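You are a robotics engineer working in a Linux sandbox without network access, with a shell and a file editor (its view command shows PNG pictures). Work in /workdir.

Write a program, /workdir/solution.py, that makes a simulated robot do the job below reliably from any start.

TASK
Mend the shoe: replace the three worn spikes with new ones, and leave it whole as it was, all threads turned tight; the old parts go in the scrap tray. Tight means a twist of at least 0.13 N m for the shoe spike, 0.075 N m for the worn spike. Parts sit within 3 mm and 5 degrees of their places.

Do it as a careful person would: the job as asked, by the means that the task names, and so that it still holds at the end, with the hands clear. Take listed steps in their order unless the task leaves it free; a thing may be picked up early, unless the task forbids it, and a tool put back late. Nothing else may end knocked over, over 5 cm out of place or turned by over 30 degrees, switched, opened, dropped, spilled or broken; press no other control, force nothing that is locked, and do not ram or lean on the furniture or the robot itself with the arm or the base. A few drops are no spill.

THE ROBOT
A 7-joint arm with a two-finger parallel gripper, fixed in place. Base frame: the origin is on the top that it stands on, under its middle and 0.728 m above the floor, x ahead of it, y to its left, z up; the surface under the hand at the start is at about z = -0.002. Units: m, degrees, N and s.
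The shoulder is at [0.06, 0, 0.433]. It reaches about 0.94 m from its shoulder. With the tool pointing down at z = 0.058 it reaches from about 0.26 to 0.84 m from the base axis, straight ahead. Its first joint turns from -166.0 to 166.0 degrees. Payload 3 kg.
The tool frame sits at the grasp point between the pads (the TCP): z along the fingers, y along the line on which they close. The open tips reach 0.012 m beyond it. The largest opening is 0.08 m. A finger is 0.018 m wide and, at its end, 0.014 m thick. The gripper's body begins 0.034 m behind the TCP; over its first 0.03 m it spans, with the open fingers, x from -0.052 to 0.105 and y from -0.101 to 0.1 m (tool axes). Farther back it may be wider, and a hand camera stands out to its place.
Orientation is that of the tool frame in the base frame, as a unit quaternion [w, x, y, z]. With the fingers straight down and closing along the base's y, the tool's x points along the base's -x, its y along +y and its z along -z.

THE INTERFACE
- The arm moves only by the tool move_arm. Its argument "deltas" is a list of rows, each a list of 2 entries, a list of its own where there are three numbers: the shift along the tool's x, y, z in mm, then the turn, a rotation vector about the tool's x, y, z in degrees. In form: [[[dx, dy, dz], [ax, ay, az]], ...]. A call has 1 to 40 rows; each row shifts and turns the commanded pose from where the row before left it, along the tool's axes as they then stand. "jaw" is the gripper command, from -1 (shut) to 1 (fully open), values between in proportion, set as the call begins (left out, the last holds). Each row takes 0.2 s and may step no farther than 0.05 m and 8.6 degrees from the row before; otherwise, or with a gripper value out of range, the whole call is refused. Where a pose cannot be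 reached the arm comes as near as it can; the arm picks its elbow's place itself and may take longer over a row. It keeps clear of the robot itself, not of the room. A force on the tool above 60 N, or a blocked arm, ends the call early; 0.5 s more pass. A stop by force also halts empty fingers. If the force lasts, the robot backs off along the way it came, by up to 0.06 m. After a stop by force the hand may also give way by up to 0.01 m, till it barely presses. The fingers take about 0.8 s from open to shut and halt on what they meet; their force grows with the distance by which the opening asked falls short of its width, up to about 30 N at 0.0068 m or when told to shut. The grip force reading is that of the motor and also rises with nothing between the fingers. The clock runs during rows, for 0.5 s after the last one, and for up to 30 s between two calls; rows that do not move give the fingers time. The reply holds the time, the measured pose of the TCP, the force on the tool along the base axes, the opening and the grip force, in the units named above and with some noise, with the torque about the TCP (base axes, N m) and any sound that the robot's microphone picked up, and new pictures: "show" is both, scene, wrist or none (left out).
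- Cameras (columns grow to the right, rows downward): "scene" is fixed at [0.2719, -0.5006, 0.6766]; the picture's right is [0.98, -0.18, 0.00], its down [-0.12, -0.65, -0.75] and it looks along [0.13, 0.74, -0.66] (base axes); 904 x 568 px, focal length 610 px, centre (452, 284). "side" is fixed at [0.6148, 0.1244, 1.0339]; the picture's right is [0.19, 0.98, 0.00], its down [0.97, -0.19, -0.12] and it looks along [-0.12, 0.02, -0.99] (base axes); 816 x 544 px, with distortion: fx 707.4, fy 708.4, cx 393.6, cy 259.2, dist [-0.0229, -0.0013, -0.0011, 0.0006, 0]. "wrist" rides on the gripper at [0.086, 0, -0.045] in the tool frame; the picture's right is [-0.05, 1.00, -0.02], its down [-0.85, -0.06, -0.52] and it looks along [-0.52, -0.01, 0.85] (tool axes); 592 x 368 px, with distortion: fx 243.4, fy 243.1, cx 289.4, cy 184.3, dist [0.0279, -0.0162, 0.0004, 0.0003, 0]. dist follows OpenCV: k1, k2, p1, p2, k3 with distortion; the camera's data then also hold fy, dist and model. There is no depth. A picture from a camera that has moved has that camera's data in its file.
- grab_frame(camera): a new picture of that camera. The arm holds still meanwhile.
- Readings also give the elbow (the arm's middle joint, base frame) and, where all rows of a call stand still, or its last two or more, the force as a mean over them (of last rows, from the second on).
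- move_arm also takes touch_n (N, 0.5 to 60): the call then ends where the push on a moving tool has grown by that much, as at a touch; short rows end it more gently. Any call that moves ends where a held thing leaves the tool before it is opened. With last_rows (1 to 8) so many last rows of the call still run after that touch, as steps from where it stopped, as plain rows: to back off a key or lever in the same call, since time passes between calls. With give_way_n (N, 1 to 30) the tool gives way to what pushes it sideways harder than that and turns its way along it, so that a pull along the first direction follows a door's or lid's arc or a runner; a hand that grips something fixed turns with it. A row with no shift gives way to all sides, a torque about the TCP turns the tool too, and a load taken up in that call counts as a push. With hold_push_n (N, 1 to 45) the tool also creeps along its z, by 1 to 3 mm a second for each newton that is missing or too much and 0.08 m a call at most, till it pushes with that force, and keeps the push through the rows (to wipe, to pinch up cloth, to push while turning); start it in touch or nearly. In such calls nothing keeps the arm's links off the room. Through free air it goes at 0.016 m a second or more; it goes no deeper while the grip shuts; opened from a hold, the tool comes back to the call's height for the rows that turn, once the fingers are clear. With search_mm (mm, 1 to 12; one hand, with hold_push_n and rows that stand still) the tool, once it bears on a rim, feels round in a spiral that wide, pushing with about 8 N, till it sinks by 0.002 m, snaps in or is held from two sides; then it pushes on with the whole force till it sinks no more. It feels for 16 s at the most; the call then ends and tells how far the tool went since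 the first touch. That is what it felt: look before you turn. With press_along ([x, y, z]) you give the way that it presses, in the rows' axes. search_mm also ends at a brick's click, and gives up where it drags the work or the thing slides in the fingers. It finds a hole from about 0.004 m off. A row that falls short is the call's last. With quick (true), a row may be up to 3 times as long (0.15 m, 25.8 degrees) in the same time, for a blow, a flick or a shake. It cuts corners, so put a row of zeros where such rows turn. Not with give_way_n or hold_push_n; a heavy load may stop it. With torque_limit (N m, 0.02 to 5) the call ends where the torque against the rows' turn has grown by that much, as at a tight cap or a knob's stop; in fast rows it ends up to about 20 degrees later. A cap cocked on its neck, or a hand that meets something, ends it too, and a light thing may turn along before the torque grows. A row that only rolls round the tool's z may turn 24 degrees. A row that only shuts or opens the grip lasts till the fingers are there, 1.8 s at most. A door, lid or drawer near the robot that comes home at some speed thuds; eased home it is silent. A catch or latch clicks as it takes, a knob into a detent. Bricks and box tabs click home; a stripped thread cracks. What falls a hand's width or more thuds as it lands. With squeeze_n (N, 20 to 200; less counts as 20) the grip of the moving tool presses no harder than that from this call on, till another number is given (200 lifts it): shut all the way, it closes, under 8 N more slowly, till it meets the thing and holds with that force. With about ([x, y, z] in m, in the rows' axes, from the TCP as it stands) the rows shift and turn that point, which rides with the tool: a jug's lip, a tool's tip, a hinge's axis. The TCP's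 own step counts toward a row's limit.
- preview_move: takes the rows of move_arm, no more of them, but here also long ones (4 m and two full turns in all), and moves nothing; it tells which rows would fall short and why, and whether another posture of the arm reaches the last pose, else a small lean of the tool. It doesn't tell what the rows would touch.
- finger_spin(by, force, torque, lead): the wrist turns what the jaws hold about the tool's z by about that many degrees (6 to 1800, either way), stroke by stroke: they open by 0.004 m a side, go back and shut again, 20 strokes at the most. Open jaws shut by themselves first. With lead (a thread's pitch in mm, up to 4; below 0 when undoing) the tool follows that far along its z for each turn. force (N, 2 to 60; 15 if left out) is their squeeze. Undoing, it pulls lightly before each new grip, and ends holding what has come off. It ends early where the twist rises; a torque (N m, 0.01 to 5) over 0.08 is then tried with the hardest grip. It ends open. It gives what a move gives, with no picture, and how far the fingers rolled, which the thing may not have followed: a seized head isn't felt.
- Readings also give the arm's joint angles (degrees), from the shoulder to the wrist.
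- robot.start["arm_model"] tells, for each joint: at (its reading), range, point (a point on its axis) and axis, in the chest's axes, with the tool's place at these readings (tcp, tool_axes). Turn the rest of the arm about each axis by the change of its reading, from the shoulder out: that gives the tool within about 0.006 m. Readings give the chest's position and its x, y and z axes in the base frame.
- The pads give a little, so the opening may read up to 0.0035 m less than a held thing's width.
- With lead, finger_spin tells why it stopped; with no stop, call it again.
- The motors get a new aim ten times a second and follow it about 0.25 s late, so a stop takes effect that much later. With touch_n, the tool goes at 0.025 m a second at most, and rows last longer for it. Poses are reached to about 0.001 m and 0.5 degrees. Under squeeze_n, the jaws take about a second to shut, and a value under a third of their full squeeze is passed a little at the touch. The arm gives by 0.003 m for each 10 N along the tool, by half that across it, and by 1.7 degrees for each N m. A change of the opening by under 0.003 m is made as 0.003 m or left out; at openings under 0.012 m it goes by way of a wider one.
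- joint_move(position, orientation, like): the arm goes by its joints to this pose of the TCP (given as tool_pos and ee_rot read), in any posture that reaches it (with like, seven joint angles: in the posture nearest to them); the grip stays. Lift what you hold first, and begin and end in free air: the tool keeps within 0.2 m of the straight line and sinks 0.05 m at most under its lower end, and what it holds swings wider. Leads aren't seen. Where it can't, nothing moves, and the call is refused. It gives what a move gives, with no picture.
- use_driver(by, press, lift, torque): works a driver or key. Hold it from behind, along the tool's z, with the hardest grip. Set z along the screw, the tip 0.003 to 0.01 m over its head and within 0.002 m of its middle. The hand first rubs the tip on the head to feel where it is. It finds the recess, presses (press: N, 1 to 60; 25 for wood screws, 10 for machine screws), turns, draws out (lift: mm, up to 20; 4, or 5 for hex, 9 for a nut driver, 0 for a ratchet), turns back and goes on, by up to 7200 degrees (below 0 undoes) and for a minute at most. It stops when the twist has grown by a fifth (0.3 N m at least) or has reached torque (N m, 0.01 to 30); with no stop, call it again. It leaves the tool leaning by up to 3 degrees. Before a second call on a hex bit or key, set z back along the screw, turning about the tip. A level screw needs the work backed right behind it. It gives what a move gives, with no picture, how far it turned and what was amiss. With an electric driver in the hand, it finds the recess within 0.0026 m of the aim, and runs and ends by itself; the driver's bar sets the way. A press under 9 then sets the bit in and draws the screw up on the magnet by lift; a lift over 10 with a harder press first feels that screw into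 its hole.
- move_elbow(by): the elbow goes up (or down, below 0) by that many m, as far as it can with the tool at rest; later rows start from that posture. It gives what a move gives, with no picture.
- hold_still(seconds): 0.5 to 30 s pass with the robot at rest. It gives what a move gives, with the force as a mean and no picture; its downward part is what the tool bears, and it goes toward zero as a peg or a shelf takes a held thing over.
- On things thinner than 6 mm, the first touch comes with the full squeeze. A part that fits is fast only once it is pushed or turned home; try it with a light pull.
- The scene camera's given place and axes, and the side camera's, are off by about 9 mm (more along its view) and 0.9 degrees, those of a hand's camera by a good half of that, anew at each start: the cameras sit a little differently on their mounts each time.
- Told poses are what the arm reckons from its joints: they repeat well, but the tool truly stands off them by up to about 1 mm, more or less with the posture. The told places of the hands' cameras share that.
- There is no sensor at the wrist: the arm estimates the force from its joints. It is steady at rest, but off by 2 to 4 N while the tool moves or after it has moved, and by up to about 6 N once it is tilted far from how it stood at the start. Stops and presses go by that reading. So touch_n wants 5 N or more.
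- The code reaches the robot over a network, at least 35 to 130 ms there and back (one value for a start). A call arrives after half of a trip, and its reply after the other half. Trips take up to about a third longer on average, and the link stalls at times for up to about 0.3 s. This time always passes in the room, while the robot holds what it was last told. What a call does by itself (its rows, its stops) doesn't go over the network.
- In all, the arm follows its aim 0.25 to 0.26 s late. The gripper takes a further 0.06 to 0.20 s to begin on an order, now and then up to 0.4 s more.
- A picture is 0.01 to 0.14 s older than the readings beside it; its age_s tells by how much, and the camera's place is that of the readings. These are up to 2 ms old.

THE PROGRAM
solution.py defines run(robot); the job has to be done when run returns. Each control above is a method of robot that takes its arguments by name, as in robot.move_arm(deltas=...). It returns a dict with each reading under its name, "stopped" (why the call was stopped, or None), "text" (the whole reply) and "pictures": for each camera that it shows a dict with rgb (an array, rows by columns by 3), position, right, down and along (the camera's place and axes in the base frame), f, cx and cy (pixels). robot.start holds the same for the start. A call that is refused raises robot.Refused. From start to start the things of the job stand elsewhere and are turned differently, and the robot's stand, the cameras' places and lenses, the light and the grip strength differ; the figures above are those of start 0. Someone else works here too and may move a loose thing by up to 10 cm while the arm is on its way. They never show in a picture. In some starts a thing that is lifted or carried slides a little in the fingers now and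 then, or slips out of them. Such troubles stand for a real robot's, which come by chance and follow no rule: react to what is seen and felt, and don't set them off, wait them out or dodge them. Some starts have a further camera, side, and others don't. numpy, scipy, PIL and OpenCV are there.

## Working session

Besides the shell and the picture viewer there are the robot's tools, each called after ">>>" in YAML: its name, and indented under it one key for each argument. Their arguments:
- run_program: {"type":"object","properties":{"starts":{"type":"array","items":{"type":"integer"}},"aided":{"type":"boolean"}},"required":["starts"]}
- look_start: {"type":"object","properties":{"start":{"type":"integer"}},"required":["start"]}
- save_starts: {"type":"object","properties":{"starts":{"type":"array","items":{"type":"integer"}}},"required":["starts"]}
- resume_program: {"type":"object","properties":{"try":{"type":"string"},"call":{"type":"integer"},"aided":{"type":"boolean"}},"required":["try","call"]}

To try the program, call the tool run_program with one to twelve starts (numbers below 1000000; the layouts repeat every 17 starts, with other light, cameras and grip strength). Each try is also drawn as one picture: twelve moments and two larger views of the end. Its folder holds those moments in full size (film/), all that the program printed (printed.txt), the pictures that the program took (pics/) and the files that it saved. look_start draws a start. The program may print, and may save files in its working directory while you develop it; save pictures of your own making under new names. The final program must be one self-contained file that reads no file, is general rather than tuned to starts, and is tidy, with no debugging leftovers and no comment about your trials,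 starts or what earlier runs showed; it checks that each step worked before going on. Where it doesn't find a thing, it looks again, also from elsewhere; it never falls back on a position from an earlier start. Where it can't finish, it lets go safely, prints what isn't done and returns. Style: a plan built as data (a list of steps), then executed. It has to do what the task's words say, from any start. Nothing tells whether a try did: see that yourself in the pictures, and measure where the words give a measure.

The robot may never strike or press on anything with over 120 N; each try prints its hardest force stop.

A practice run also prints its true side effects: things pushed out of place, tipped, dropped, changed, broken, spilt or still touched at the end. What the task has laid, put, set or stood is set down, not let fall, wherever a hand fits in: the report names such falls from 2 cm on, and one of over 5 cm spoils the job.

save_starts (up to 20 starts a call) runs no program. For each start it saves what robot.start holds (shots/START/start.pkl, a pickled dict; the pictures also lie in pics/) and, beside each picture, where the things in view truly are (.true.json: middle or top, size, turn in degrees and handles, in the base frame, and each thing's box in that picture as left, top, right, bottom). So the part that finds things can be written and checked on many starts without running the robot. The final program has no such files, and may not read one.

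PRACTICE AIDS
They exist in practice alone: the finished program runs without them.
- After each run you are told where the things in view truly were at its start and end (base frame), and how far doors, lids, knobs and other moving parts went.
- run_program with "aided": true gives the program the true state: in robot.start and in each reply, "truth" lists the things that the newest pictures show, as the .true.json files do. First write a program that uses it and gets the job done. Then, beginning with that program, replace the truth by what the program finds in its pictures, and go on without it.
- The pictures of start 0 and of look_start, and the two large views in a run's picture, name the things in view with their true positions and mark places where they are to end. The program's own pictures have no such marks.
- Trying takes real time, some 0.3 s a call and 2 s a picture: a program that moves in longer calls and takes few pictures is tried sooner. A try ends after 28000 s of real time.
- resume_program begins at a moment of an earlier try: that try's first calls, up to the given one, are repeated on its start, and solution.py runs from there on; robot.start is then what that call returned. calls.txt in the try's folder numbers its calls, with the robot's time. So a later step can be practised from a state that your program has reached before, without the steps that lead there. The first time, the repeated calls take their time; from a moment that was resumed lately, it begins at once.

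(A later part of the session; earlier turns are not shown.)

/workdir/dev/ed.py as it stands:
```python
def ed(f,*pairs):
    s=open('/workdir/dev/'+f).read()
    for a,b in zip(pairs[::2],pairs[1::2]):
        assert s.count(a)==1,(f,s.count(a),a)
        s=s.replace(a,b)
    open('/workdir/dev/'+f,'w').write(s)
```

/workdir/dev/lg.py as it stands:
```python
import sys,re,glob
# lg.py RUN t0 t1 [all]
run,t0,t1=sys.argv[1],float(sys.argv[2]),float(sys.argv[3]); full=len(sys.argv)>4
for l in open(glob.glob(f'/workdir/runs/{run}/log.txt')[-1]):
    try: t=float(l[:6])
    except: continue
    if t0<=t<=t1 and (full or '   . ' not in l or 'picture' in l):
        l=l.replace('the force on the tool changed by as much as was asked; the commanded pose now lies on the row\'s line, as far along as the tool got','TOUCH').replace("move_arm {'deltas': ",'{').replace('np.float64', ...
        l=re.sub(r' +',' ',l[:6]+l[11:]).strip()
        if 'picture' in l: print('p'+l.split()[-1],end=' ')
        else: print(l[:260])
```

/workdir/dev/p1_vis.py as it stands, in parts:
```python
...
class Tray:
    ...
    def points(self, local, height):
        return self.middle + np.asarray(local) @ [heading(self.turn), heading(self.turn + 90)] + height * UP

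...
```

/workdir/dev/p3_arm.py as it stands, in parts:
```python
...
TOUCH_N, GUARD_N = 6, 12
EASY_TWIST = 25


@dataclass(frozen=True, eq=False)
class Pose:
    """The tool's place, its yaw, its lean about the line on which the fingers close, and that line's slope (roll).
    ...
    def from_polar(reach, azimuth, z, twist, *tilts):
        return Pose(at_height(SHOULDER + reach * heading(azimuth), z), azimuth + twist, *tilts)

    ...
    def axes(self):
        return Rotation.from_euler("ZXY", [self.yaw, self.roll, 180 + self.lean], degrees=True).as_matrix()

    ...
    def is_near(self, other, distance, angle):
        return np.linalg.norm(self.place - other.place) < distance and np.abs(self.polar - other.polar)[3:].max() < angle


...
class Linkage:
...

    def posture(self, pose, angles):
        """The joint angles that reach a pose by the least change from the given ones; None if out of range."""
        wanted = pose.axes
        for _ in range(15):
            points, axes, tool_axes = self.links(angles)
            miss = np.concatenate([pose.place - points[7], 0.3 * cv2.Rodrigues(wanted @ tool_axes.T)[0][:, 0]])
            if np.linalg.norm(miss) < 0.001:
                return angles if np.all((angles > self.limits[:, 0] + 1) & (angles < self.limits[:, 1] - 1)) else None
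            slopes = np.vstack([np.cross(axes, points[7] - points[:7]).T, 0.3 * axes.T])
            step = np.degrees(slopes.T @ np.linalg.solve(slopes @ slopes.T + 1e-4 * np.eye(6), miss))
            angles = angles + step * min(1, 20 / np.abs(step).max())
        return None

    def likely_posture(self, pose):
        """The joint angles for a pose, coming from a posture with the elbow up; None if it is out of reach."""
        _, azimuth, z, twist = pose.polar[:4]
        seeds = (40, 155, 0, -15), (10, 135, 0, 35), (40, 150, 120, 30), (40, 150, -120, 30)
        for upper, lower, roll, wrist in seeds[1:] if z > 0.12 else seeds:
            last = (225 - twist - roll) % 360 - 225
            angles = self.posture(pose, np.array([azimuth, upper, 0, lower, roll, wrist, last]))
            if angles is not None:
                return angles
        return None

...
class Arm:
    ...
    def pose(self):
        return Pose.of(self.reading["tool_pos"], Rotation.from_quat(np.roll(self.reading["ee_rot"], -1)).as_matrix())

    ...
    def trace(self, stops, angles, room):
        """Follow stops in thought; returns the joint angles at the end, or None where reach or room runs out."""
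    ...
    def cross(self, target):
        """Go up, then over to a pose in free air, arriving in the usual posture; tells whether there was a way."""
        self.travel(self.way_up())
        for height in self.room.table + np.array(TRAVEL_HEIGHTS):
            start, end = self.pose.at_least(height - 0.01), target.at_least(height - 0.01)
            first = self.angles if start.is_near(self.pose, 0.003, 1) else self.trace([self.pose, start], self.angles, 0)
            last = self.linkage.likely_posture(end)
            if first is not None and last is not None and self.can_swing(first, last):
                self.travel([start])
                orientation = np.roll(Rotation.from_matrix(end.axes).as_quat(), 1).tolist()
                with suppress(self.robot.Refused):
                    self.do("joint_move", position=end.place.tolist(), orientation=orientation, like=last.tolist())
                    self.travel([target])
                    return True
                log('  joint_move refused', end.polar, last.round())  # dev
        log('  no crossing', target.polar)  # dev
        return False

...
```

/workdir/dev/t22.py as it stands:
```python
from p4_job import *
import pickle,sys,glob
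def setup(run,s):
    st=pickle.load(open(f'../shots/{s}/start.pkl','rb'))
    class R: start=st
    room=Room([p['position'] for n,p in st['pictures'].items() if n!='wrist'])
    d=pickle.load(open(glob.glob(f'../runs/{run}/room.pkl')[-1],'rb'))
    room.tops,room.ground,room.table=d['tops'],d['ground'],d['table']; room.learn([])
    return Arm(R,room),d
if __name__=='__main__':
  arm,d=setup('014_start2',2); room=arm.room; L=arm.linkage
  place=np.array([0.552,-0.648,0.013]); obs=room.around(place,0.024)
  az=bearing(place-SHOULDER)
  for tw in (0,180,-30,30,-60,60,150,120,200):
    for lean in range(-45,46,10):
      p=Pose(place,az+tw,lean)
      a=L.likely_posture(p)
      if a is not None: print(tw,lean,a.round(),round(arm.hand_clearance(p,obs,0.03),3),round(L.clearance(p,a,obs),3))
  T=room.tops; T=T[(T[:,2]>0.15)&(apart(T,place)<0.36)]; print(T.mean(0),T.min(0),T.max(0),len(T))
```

View /workdir/runs/014_start6/film.png

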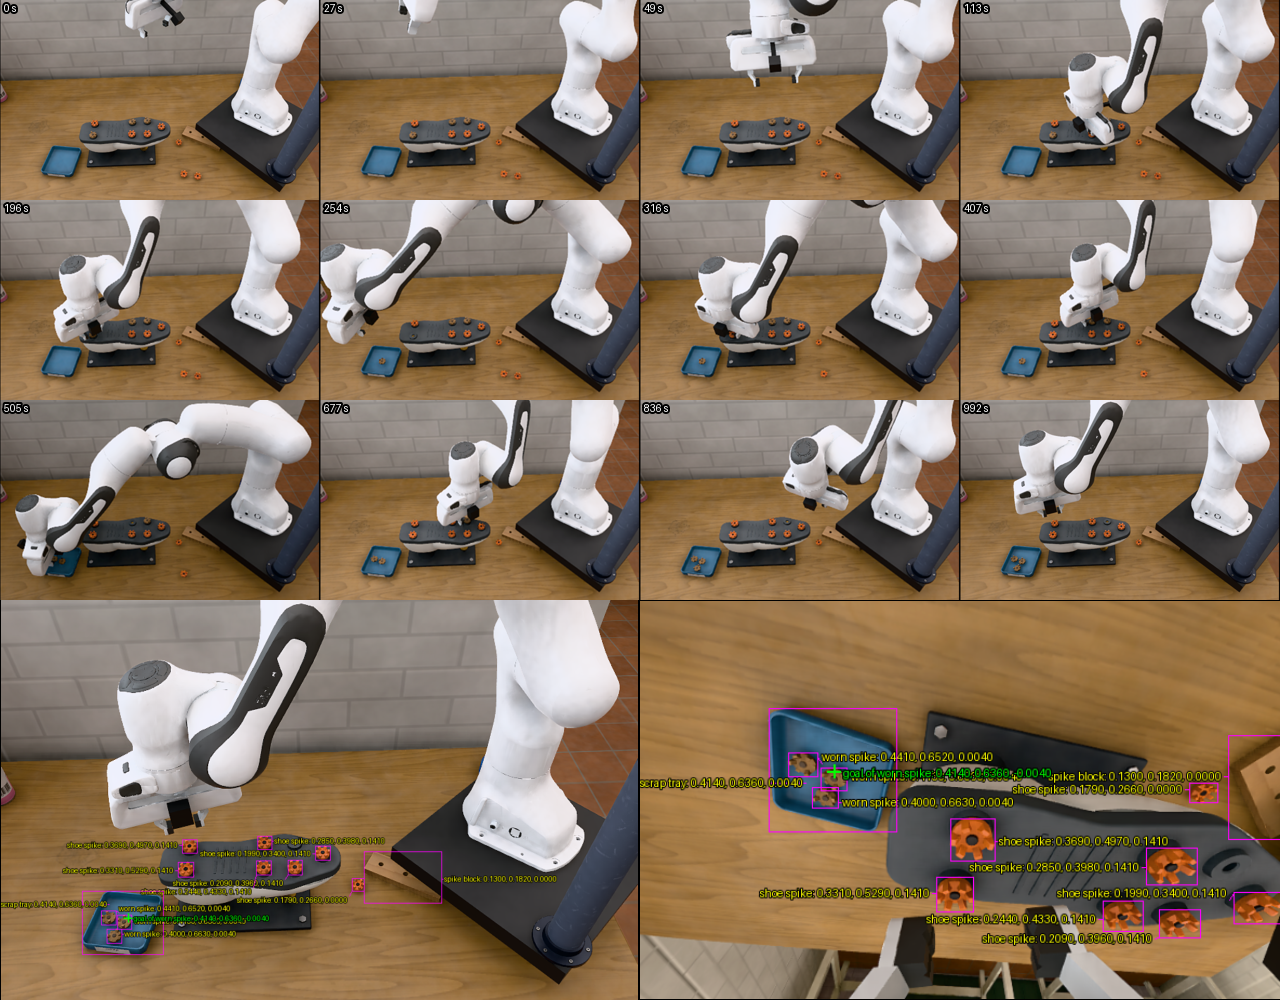

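```bash
cd /workdir/dev; python lg.py 014_start13 185 225 all | grep -v "refused\|no crossing\|ranked" | cut -c1-220; grep -n -i "refus" ../runs/014_start13/calls.txt | head -5; grep -n joint_move ../runs/014_start13/calls.txt | sed -n 8,22p | cut -c1-200
```

```text
194.7 ! finger_spin {lead: -3.0, by: -120.0, force: 30} [0.3172, 0.4306, 0.1596] [110. -0. 0.] 0.0351 [0.3, 1.1, 1.4] 0.01 [35, 24, 21, 135, -22, 23, -95] fingers rolled: -120.0
194.7 TRUE stroke W [0.318, 0.431, 0.149] est-true [-0.2 -0.8 -4.3] tilt 0 yaw 5.0 0.024
198.6 . {17, touch_n: 12} [0.3171, 0.4308, 0.1597] [-10. -0. 0.] 0.0351 [-2.3, 0.0, 0.9] -0.02 [59, 22, 0, 136, 0, 21, 10]
207.0 ! finger_spin {lead: -3.0, by: -120.0, force: 30} [0.3167, 0.4303, 0.1651] [110. -0. -0.] 0.0222 [0.7, 0.8, 0.1] -0.09 [31, 24, 25, 136, -24, 24, -92] fingers rolled: -120.0 stopped: it has come off its thread and 
207.0 TRUE stroke W [0.317, 0.431, 0.155] est-true [ 0.8 -0.8 -10.3] tilt 1 yaw 125.0 0.024
207.0 STEP lay W 1 in the scrap tray
208.4 . {4} [0.3172, 0.4297, 0.1959] [110. -0. -0.] 0.0218 [0.8, 0.7, 0.9] -0.07 [28, 19, 28, 137, -20, 27, -96]
212.4 . {14} [0.1368, 0.4082, 0.2373] [186. 19. -0.] 0.0218 [0.7, 0.5, 1.9] 0.0 [-28, 2, 109, 164, 13, -3, -198]
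213.2 . {1} [0.1367, 0.4083, 0.2372] [186. 19. -0.] 0.0218 [0.6, 0.7, 2.0] 0.08 [-27, 2, 109, 164, 13, -3, -198]
213.2 tray Tray(middle=array([ 0.1313, 0.4118, -0.0038]), half=(0.05842303857207298), turn=(22.35110825888649), shade=np.float32(-0.3187583))
213.2 TROUBLE lay W 1 in the scrap tray the hand finds no way there
213.2 STEP lay W 1 in the scrap tray
218.6 . {4} [0.1365, 0.4082, 0.2678] [186. 19. -0.] 0.0218 [0.9, 1.3, 1.2] -0.01 [-71, 9, 146, 164, -15, 4, -177]
221.2 . joint_move {position: [0.14, 0.41, 0.24], orientation: [-0.11, 0.73, 0.67, 0.12], like: [-15.49, 5.66, 82.9, 161.54, -45.52, -0.65, -153.12]} [0.1385, 0.406, 0.2379] [186. 19. -0.] 0.0218 [-0.6, 0.8, 0.4] -0.01 [
222.0 . {1} [0.1387, 0.406, 0.238] [186. 19. -0.] 0.0218 [-0.5, 0.8, 0.4] 0.0 [-16, 6, 84, 162, -45, -1, -154]
p20 
159:159 296.8 s joint_move
171:171 307.1 s joint_move
175:175 311.1 s joint_move
180:180 318.9 s joint_move
194:194 345.3 s joint_move
208:208 362.9 s joint_move
238:238 501.5 s joint_move
264:264 536.0 s joint_move
276:276 546.3 s joint_move
280:280 550.2 s joint_move
285:285 574.1 s joint_move
300:300 603.5 s joint_move
311:311 620.7 s joint_move
323:323 630.8 s joint_move
327:327 635.1 s joint_move
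```

```bash
cd /workdir/dev; python lg.py 014_start13 535 620 | cut -c1-200; python lg.py 014_start7 535 610 | cut -c1-200
```

```text
p47 p48 p49 p50 p51 551.1 find_spare [0.6535 0.5524 0.0066] [(array([0.6533, 0.5526, 0.0049]), 5), (array([0.4156, 0.6651, 0.0056]), 3)]
551.1 TRUE spare S [0.654, 0.554, 0.004] est-true [-0.7 -1.4 -2. ] tilt 0 yaw 105.0 0.024
551.1 TRUE centred S [0.654, 0.554, 0.004] est-true [-0.7 -1.3 -0.2] tilt 0 yaw 105.0 0.024
557.3 ranked 72.4 [0.6475 0.5523 0.0126] [-40. -15. 0.] room 0.0046
p52 583.8 see 0.983 off [-0.3 0.7 -1.6] in line [-0.9 0.7 -1. ] axis [-0.1994 -0.0104 -0.9799]
583.8 TRUE match S [0.654, 0.554, 0.004] est-true [ 1. -0.7 0.1] tilt 0 yaw 105.0 0.024
p53 591.4 see 0.961 off [-1. 0.9 -1.3] in line [-0.8 0.9 -1.5] axis [-0.2601 -0.011 -0.9655]
591.4 TRUE match S [0.654, 0.554, 0.034] est-true [ 0.7 -0.3 0.7] tilt 0 yaw 105.0 0.024
591.4 TRUE held S [0.654, 0.554, 0.034] est-true [ 1. -0.3 0.6] tilt 0 yaw 105.0 0.024
591.4 ranked 0.1 [0.5392 0.2369 0.0126] [ 25. -15. 0.] room 0.025
611.6 ! {22, touch_n: 6} [0.5395, 0.2372, 0.0146] [ 25. -15. 0.] 0.0218 [1.0, 0.9, 1.0] 0.04 [13, 51, 13, 126, 11, -10, -43] stopped in row 14: TOUCH
613.3 TRUE set down S [0.544, 0.243, 0.004] est-true [-3.5 -4.5 1.3] tilt 0 yaw 154.0 0.024
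536.8 ranked 0.1 [0.5074 0.404 0.0137] [20. 0. 0.] room 0.025
p45 544.3 see 0.981 off [-1.9 0.7 0.7] in line [-0.7 0.7 -0.6] axis [ 0.0602 0.0244 -0.9979]
544.3 TRUE match S [0.507, 0.406, 0.005] est-true [-0.3 -0.6 2.2] tilt 0 yaw -71.0 0.023
p46 551.7 see 0.95 off [ 0.4 0.5 -0.5] in line [-0.1 0.5 -0.1] axis [-0.0816 0.0009 -0.9967]
551.7 TRUE match S [0.506, 0.406, 0.036] est-true [ 1.5 -0.9 0.4] tilt 0 yaw -71.0 0.023
551.7 TRUE held S [0.506, 0.406, 0.036] est-true [ 1. -0.9 0.8] tilt 0 yaw -71.0 0.023
551.7 go_over 10 22 [25. 25. 25. 25. 25. 25. 25. 25. 25. 25. 25. 25. 25. 25. 25. 25. 25. 25. 25. 25. 25. 25. 25. 25. 25. 25. 25. 25. 25. 25. 25. 25.]
557.0 ! joint_move {position: [0.23, 0.42, 0.21], orientation: [-0.0, 1.0, -0.02, -0.0], like: [68.17, 9.43, 0.01, 146.42, 0.1, 24.19, -110.17]} [0.3281, 0.4379, 0.2092] [76. 0. -0.] 0.0 [-0.1, -1.2, 
559.6 TROUBLE start new spike 2 in its thread the spike slipped out of the fingers
559.6 STEP start new spike 2 in its thread
p47 p48 p49 p50 p51 577.9 find_spare [0.4732 0.206 0.0084] [(array([0.4726, 0.2056, 0.007 ]), 5), (array([0.4685, 0.4532, 0.0067]), 4)]
577.9 TRUE spare S [0.472, 0.207, 0.005] est-true [ 0.6 -1.4 -0.8] tilt 0 yaw 99.0 0.023
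577.9 TRUE centred S [0.472, 0.207, 0.005] est-true [ 0.4 -1. 0.3] tilt 0 yaw 99.0 0.023
584.4 ranked 0.1 [0.4726 0.2056 0.0145] [30. 0. 0.] room 0.025
p52 595.7 see 0.984 off [-1.2 1. 0.5] in line [-0.4 1. -0.4] axis [ 0.0431 0.0118 -0.999 ]
595.7 TRUE match S [0.472, 0.207, 0.005] est-true [-0.4 -0.3 1.3] tilt 0 yaw 99.0 0.023
p53 602.3 see 0.961 off [-1.2 -0.1 0.7] in line [-0.1 -0.1 -0.1] axis [-0.0553 0.0025 -0.9985]
602.3 TRUE match S [0.472, 0.207, 0.035] est-true [-0.2 0.1 0.6] tilt 0 yaw 99.0 0.023
602.3 TRUE held S [0.472, 0.207, 0.035] est-true [ 1. 0.1 -0.2] tilt 0 yaw 99.0 0.023
602.3 go_over 10 22 [25. 25. 25. 25. 25. 25. 25. 25. 25. 25. 25. 25. 25. 25. 25. 25. 25. 25. 25. 25. 25. 25. 25. 25. 25. 25. 25. 25. 25. 25. 25. 25.]
p54 609.8 see 0.982 off [-1.7 0.1 0.6] in line [-0.3 0.1 -0.4] axis [-0.0152 -0.0096 -0.9998]
609.8 TRUE match S [0.228, 0.421, 0.174] est-true [-0.9 0.1 1.5] tilt 0 yaw -139.0 0.023
609.8 TRUE held S [0.228, 0.421, 0.174] est-true [0.5 0.1 0.5] tilt 0 yaw -139.0 0.023
```

```bash
cd /workdir/dev; grep -n "slipped" ../runs/013_start7/log.txt | head -3; grep -B14 -m1 "slipped" ../runs/013_start7/log.txt | cut -c1-330 | grep -v TRUE; grep -B3 -m1 "slipped" ../runs/014_start7/log.txt | cut -c1-500; grep " 213.2 s" ../runs/014_start13/calls.txt; cat ../runs/014_start7/printed.txt
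```

```text
436: 816.5  118 TROUBLE start new spike 3 in its thread the spike slipped out of the fingers
578:1034.2  146 TROUBLE start new spike 3 in its thread the spike slipped out of the fingers
 797.0  117    . move_arm {'deltas': 1, 'touch_n': 12} [0.4719, 0.2056, 0.0139] [ 0. -0.] 0.0338 [0.9, -0.4, -0.7] 0.01 [26, 44, 0, 134, -3, 1, 2]
 797.8  117    . move_arm {'deltas': 1} [0.4733, 0.2068, 0.015] [-0.  0.] 0.0338 [-0.1, -0.2, -0.9] 0.08 [26, 44, 0, 134, -3, 2, 2]
 798.6  117    . move_arm {'deltas': 1} [0.4723, 0.2066, 0.014] [-0.  0.] 0.0338 [1.0, -0.2, -0.3] 0.07 [26, 44, 0, 134, -3, 2, 2]
 799.7  117    . move_arm {'deltas': 1, 'jaw': -1} [0.4725, 0.2057, 0.0141] [-0. -0.] 0.0214 [0.6, 0.1, -0.1] -0.01 [26, 44, 0, 134, -3, 1, 2]
 801.1  117    . move_arm {'deltas': 4} [0.4724, 0.2057, 0.0443] [-0. -0.] 0.0214 [-0.1, -0.2, 0.1] -0.08 [26, 39, 0, 137, -3, 4, 2]
 801.9  117    . move_arm {'deltas': 1} [0.4724, 0.2057, 0.044] [-0. -0.] 0.0214 [-0.3, -0.2, -0.1] -0.07 [26, 39, 0, 137, -3, 4, 2]
 801.9  117    . picture 61
 801.9  118 see 0.982 off [-4.3  0.2  2.3] in line [-0.3  0.3 -0.4] axis [-0.0381  0.0096 -0.9992]
 801.9  118 go_over 10 22 [25. 25. 25. 25. 25. 25. 25. 25. 25. 25. 25. 25. 25. 25. 25. 25. 25. 25. 25. 25. 25. 25. 25. 25. 25. 25. 25. 25. 25. 25. 25. 25.]
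 810.3  118    . move_arm {'deltas': 7, 'touch_n': 12} [0.4733, 0.2062, 0.2072] [-0. -0.] 0.0214 [1.0, -0.3, -1.1] -0.1 [23, 10, 3, 145, -1, 25, 1]
 813.9  118    ! move_arm {'deltas': 21} [0.3106, 0.3798, 0.2076] [80.  0.] 0.0 [0.5, -0.3, -0.8] 0.18 [31, 11, 24, 146, -10, 25, -72] heard: thud stopped in row 16: the held thing left the tool; the commanded pose is now the measured one
 816.5  118    . hold_still {'seconds': 2} [0.3106, 0.3798, 0.2076] [80.  0.] 0.0 [-0.3, -0.3, -0.2] 0.17 [31, 11, 24, 146, -10, 25, -72]
 816.5  118 TROUBLE start new spike 3 in its thread the spike slipped out of the fingers
 554.7  100    . move_arm {'deltas': 7} [0.5068, 0.4041, 0.2071] [20.  0.  0.] 0.0214 [0.3, -0.6, 0.2] 0.21 [39, 28, 3, 116, -2, 36, -19]
 557.0  100    ! joint_move {'position': [0.23, 0.42, 0.21], 'orientation': [-0.0, 1.0, -0.02, -0.0], 'like': [68.17, 9.43, 0.01, 146.42, 0.1, 24.19, -110.17]} [0.3281, 0.4379, 0.2092] [76.  0. -0.] 0.0 [-0.1, -1.2, -0.3] 0.05 [56, 16, 2, 135, -2, 29, -74] heard: thud stopped: the held thing left the tool; the commanded pose is now the measured one
 559.6  100    . hold_still {'seconds': 2} [0.3305, 0.4374, 0.2098] [75.  0. -0.] 0.0 [-0.7, 0.3, -0.5] 0.06 [56, 16, 2, 135, -2, 29, -74]
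 559.6  100 TROUBLE start new spike 2 in its thread the spike slipped out of the fingers
97 213.2 s move_arm
98 213.2 s grab_frame
The shoe is mended.
clock 1121 cpu 141 real 1023 pics 93
```

```bash
cd /workdir; cat > solution.py <<'E'
import numpy as np
from scipy.spatial.transform import Rotation
def run(robot):
    print(sorted(robot.start.keys()))
    def jm(r,az,z,tw,lean,like):
        p=[0.06+r*np.cos(np.radians(az)),r*np.sin(np.radians(az)),z]
        q=np.roll(Rotation.from_euler("ZXY",[az+tw,0,180+lean],degrees=True).as_quat(),1).tolist()
        try:
            a=robot.joint_move(position=p,orientation=q,**({'like':like} if like else {})); print('ok',a['joint angles'],a['stopped']); return True
        except robot.Refused as e: print('refused',e)
    jm(0.4187,81.65,0.238,41,19,[88,6,-3,142,-15,49,-26]) or jm(0.4187,81.65,0.238,41,19,None)
E
```

```text
(no output)
```

>>> resume_program:
  try: "014_start13"
  call: 97
  aided: true

```text
start 13: the program ran to its end; ended at 213 s after 2 calls; force stops 0; side effects: spike worn7 is still touched; picture: runs/015_start13/film.png
truly, at the start (base frame, m): shoe spike middle [0.548, 0.431, 0.146], turned 6.0 degrees; shoe spike middle [0.654, 0.554, 0.004], turned 105.0 degrees; shoe spike middle [0.437, 0.543, 0.004], turned 154.0 degrees; shoe spike middle [0.452, 0.393, 0.146], turned 6.0 degrees; shoe spike middle [0.446, 0.447, 0.146], turned 6.0 degrees; shoe spike middle [0.323, 0.381, 0.146], turned 6.0 degrees; shoe spike middle [0.479, 0.598, 0.004], turned 64.0 degrees; worn spike middle [0.504, 0.397, 0.146], turned 6.0 degrees; worn spike middle [0.498, 0.455, 0.146], turned 6.0 degrees; worn spike middle [0.318, 0.431, 0.146], turned 6.0 degrees; spike scrap top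 [0.132, 0.414, 0.001], turned 22.0 degrees; spike block middle [0.66, 0.376, 0.022], turned 147.0 degrees
truly, at the end (base frame, m): shoe spike middle [0.548, 0.431, 0.146], turned 6.0 degrees; shoe spike middle [0.654, 0.554, 0.004], turned 105.0 degrees; shoe spike middle [0.437, 0.543, 0.004], turned 154.0 degrees; shoe spike middle [0.452, 0.393, 0.146], turned 6.0 degrees; shoe spike middle [0.446, 0.447, 0.146], turned 6.0 degrees; shoe spike middle [0.323, 0.381, 0.146], turned 6.0 degrees; shoe spike middle [0.479, 0.598, 0.004], turned 64.0 degrees; worn spike middle [0.504, 0.397, 0.146], turned 6.0 degrees; worn spike middle [0.498, 0.455, 0.146], turned 6.0 degrees; worn spike middle [0.137, 0.413, 0.227], turned -140.0 degrees; spike scrap top [0.132, 0.414, 0.001], turned 22.0 degrees; scrap tray middle [0.132, 0.414, 0.009], turned 22.0 degrees; lid middle [-0.135, 0.632, 0.209], turned -17.0 degrees; air freshener can middle [-0.135, 0.632, 0.106], turned -17.0 degrees
['arm_model', 'chest axes', 'chest position', 'clock', 'ee_rot', 'elbow', 'finger_gap', 'force', 'grip_force', 'joint angles', "joints allow a turn about the tool's z of", 'mean force', 'pictures', 'stopped', 'text', 'tool_pos', 'truth', 'wrist_torque']
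refused it found no way there; nothing moved
refused it found no way there; nothing moved
```

```bash
cd /workdir/dev; cp -r /workdir/dev /workdir/dev_bak014 2>/dev/null; python - <<'E'
from ed import ed
ed('p3_arm.py',
'''    def posture(self, pose, angles):
        """The joint angles that reach a pose by the least change from the given ones; None if out of range."""
        wanted = pose.axes
''','''    def posture(self, pose, angles, swivel=1.0):
        """The joint angles that reach a pose by the least change from the given ones; None if out of range.

        A swivel under 1 spares the third joint.
        """
        wanted, shares = pose.axes, np.array([1, 1, swivel, 1, 1, 1, 1])
''',
'''            slopes = np.vstack([np.cross(axes, points[7] - points[:7]).T, 0.3 * axes.T])
            step = np.degrees(slopes.T''','''            slopes = shares * np.vstack([np.cross(axes, points[7] - points[:7]).T, 0.3 * axes.T])
            step = shares * np.degrees(slopes.T''',
'''        for upper, lower, roll, wrist in seeds[1:] if z > 0.12 else seeds:
            last = (225 - twist - roll) % 360 - 225
            angles = self.posture(pose, np.array([azimuth, upper, 0, lower, roll, wrist, last]))
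''','''        for upper, lower, roll, wrist, swivel in (LOW_SEED if z < 0.12 else HIGH_SEED, *OTHER_SEEDS):
            last = (225 - twist - roll) % 360 - 225
            angles = self.posture(pose, np.array([azimuth, upper, 0, lower, roll, wrist, last]), swivel)
''',
'''        seeds = (40, 155, 0, -15), (10, 135, 0, 35), (40, 150, 120, 30), (40, 150, -120, 30)
''','',
'''EASY_TWIST = 25
''','''EASY_TWIST = 25
# Postures from which to seek the joint angles for a pose: joints 2, 4, 5 and 6, and how freely the elbow swivels.
LOW_SEED, HIGH_SEED = (40, 155, 0, -15, 1.0), (10, 135, 0, 35, 0.1)
OTHER_SEEDS = (10, 135, 0, 35, 1.0), (40, 150, 120, 30, 1.0), (40, 150, -120, 30, 1.0)
''',
'''            first = self.angles if start.is_near(self.pose, 0.003, 1) else self.trace([self.pose, start], self.angles, 0)
            last = self.linkage.likely_posture(end)
''','''            first, last = self.linkage.posture(start, self.angles), self.linkage.likely_posture(end)
''')
E
cat > t24.py <<'E'
from t22 import *
arm,d=setup('014_start13',13); L=arm.linkage
for r in (0.3,0.36,0.42,0.5,0.6):
  for z in (0.238,0.45):
    print(r,z,[None if (a:=L.likely_posture(Pose.from_polar(r,0,z,tw,19))) is None else a[[2,3,4,5]].round().astype(int).tolist() for tw in (-100,-29,42,114,186)])
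E
python t24.py
```

```text
0.3 0.238 [[0, 172, 41, 30], [0, 162, 11, 46], [0, 164, -16, 45], None, [-40, 168, 106, -13]]
0.3 0.45 [[0, 158, 20, 71], [0, 146, 8, 85], [0, 148, -11, 84], [0, 161, -20, 67], [0, 170, 3, 54]]
0.36 0.238 [[0, 162, 41, 30], [0, 152, 11, 48], [0, 153, -16, 46], [0, 164, -47, 24], [-33, 171, -46, -4]]
0.36 0.45 [[0, 150, 21, 66], [0, 137, 8, 83], [0, 139, -11, 81], [0, 154, -21, 61], [0, 162, 3, 45]]
0.42 0.238 [[0, 152, 39, 31], [0, 140, 11, 51], [0, 142, -16, 49], [0, 154, -44, 25], [79, 162, -32, -1]]
0.42 0.45 [[0, 142, 21, 63], [0, 127, 8, 82], [0, 129, -11, 80], [0, 145, -22, 57], [0, 154, 3, 40]]
0.5 0.238 [[0, 137, 35, 34], [0, 124, 10, 56], [0, 126, -15, 54], [0, 140, -39, 28], [0, 149, 18, 3]]
0.5 0.45 [[0, 128, 22, 62], [0, 112, 8, 84], [0, 114, -12, 82], [0, 131, -22, 56], [0, 141, 3, 38]]
0.6 0.238 [[0, 117, 30, 41], [0, 101, 9, 65], [0, 103, -13, 62], [0, 120, -32, 34], [0, 130, 9, 11]]
0.6 0.45 [[0, 108, 21, 65], [0, 87, 8, 90], [0, 90, -12, 87], [0, 112, -21, 58], [0, 122, 3, 39]]
```

```bash
cd /workdir/dev; python - <<'E'
from ed import ed
ed('p3_arm.py',
'''        for upper, lower, roll, wrist, swivel in (LOW_SEED if z < 0.12 else HIGH_SEED, *OTHER_SEEDS):
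            last = (225 - twist - roll) % 360 - 225
            angles = self.posture(pose, np.array([azimuth, upper, 0, lower, roll, wrist, last]), swivel)
            if angles is not None:
''','''        seeds, swivel = (POSTURE_SEEDS, 1.0) if z < 0.12 else (POSTURE_SEEDS[1:], 0.4)
        for upper, lower, roll, wrist in seeds:
            last = (225 - twist - roll) % 360 - 225
            angles = self.posture(pose, np.array([azimuth, upper, 0, lower, roll, wrist, last]), swivel)
            if angles is not None and abs(angles[2]) < 55:
''',
'''# Postures from which to seek the joint angles for a pose: joints 2, 4, 5 and 6, and how freely the elbow swivels.
LOW_SEED, HIGH_SEED = (40, 155, 0, -15, 1.0), (10, 135, 0, 35, 0.1)
OTHER_SEEDS = (10, 135, 0, 35, 1.0), (40, 150, 120, 30, 1.0), (40, 150, -120, 30, 1.0)
''','''# Angles of joints 2, 4, 5 and 6 from which to seek the posture for a pose; the first suits low poses only.
POSTURE_SEEDS = (40, 155, 0, -15), (10, 135, 0, 35), (40, 150, 120, 30), (40, 150, -120, 30)
''')
E
python t24.py
```

```text
0.3 0.238 [[-1, 173, 41, 29], [0, 162, 11, 46], [0, 164, -16, 45], None, [1, 161, -136, -11]]
0.3 0.45 [[-2, 159, 19, 71], [0, 146, 7, 85], [1, 148, -11, 84], [2, 161, -19, 67], [0, 170, 3, 54]]
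0.36 0.238 [[1, 162, 41, 30], [1, 152, 11, 48], [-1, 153, -16, 46], [0, 164, -47, 24], None]
0.36 0.45 [[-1, 151, 20, 66], [0, 137, 8, 83], [0, 139, -11, 81], [1, 154, -20, 61], [0, 162, 3, 45]]
0.42 0.238 [[1, 152, 39, 31], [1, 140, 11, 51], [-1, 142, -15, 49], [-2, 154, -44, 25], None]
0.42 0.45 [[0, 142, 21, 63], [0, 127, 8, 82], [0, 129, -11, 80], [0, 145, -21, 57], [0, 154, 3, 40]]
0.5 0.238 [[2, 137, 34, 34], [0, 124, 10, 56], [-1, 126, -14, 54], [-3, 140, -38, 28], [3, 149, 15, 3]]
0.5 0.45 [[0, 128, 22, 62], [0, 112, 8, 84], [0, 114, -12, 82], [-1, 131, -22, 56], [0, 141, 3, 38]]
0.6 0.238 [[2, 117, 29, 40], [0, 101, 9, 65], [-1, 103, -13, 62], [-3, 120, -31, 34], [1, 130, 7, 11]]
0.6 0.45 [[1, 108, 21, 65], [0, 87, 8, 90], [0, 90, -12, 87], [-1, 112, -21, 58], [0, 122, 3, 39]]
```

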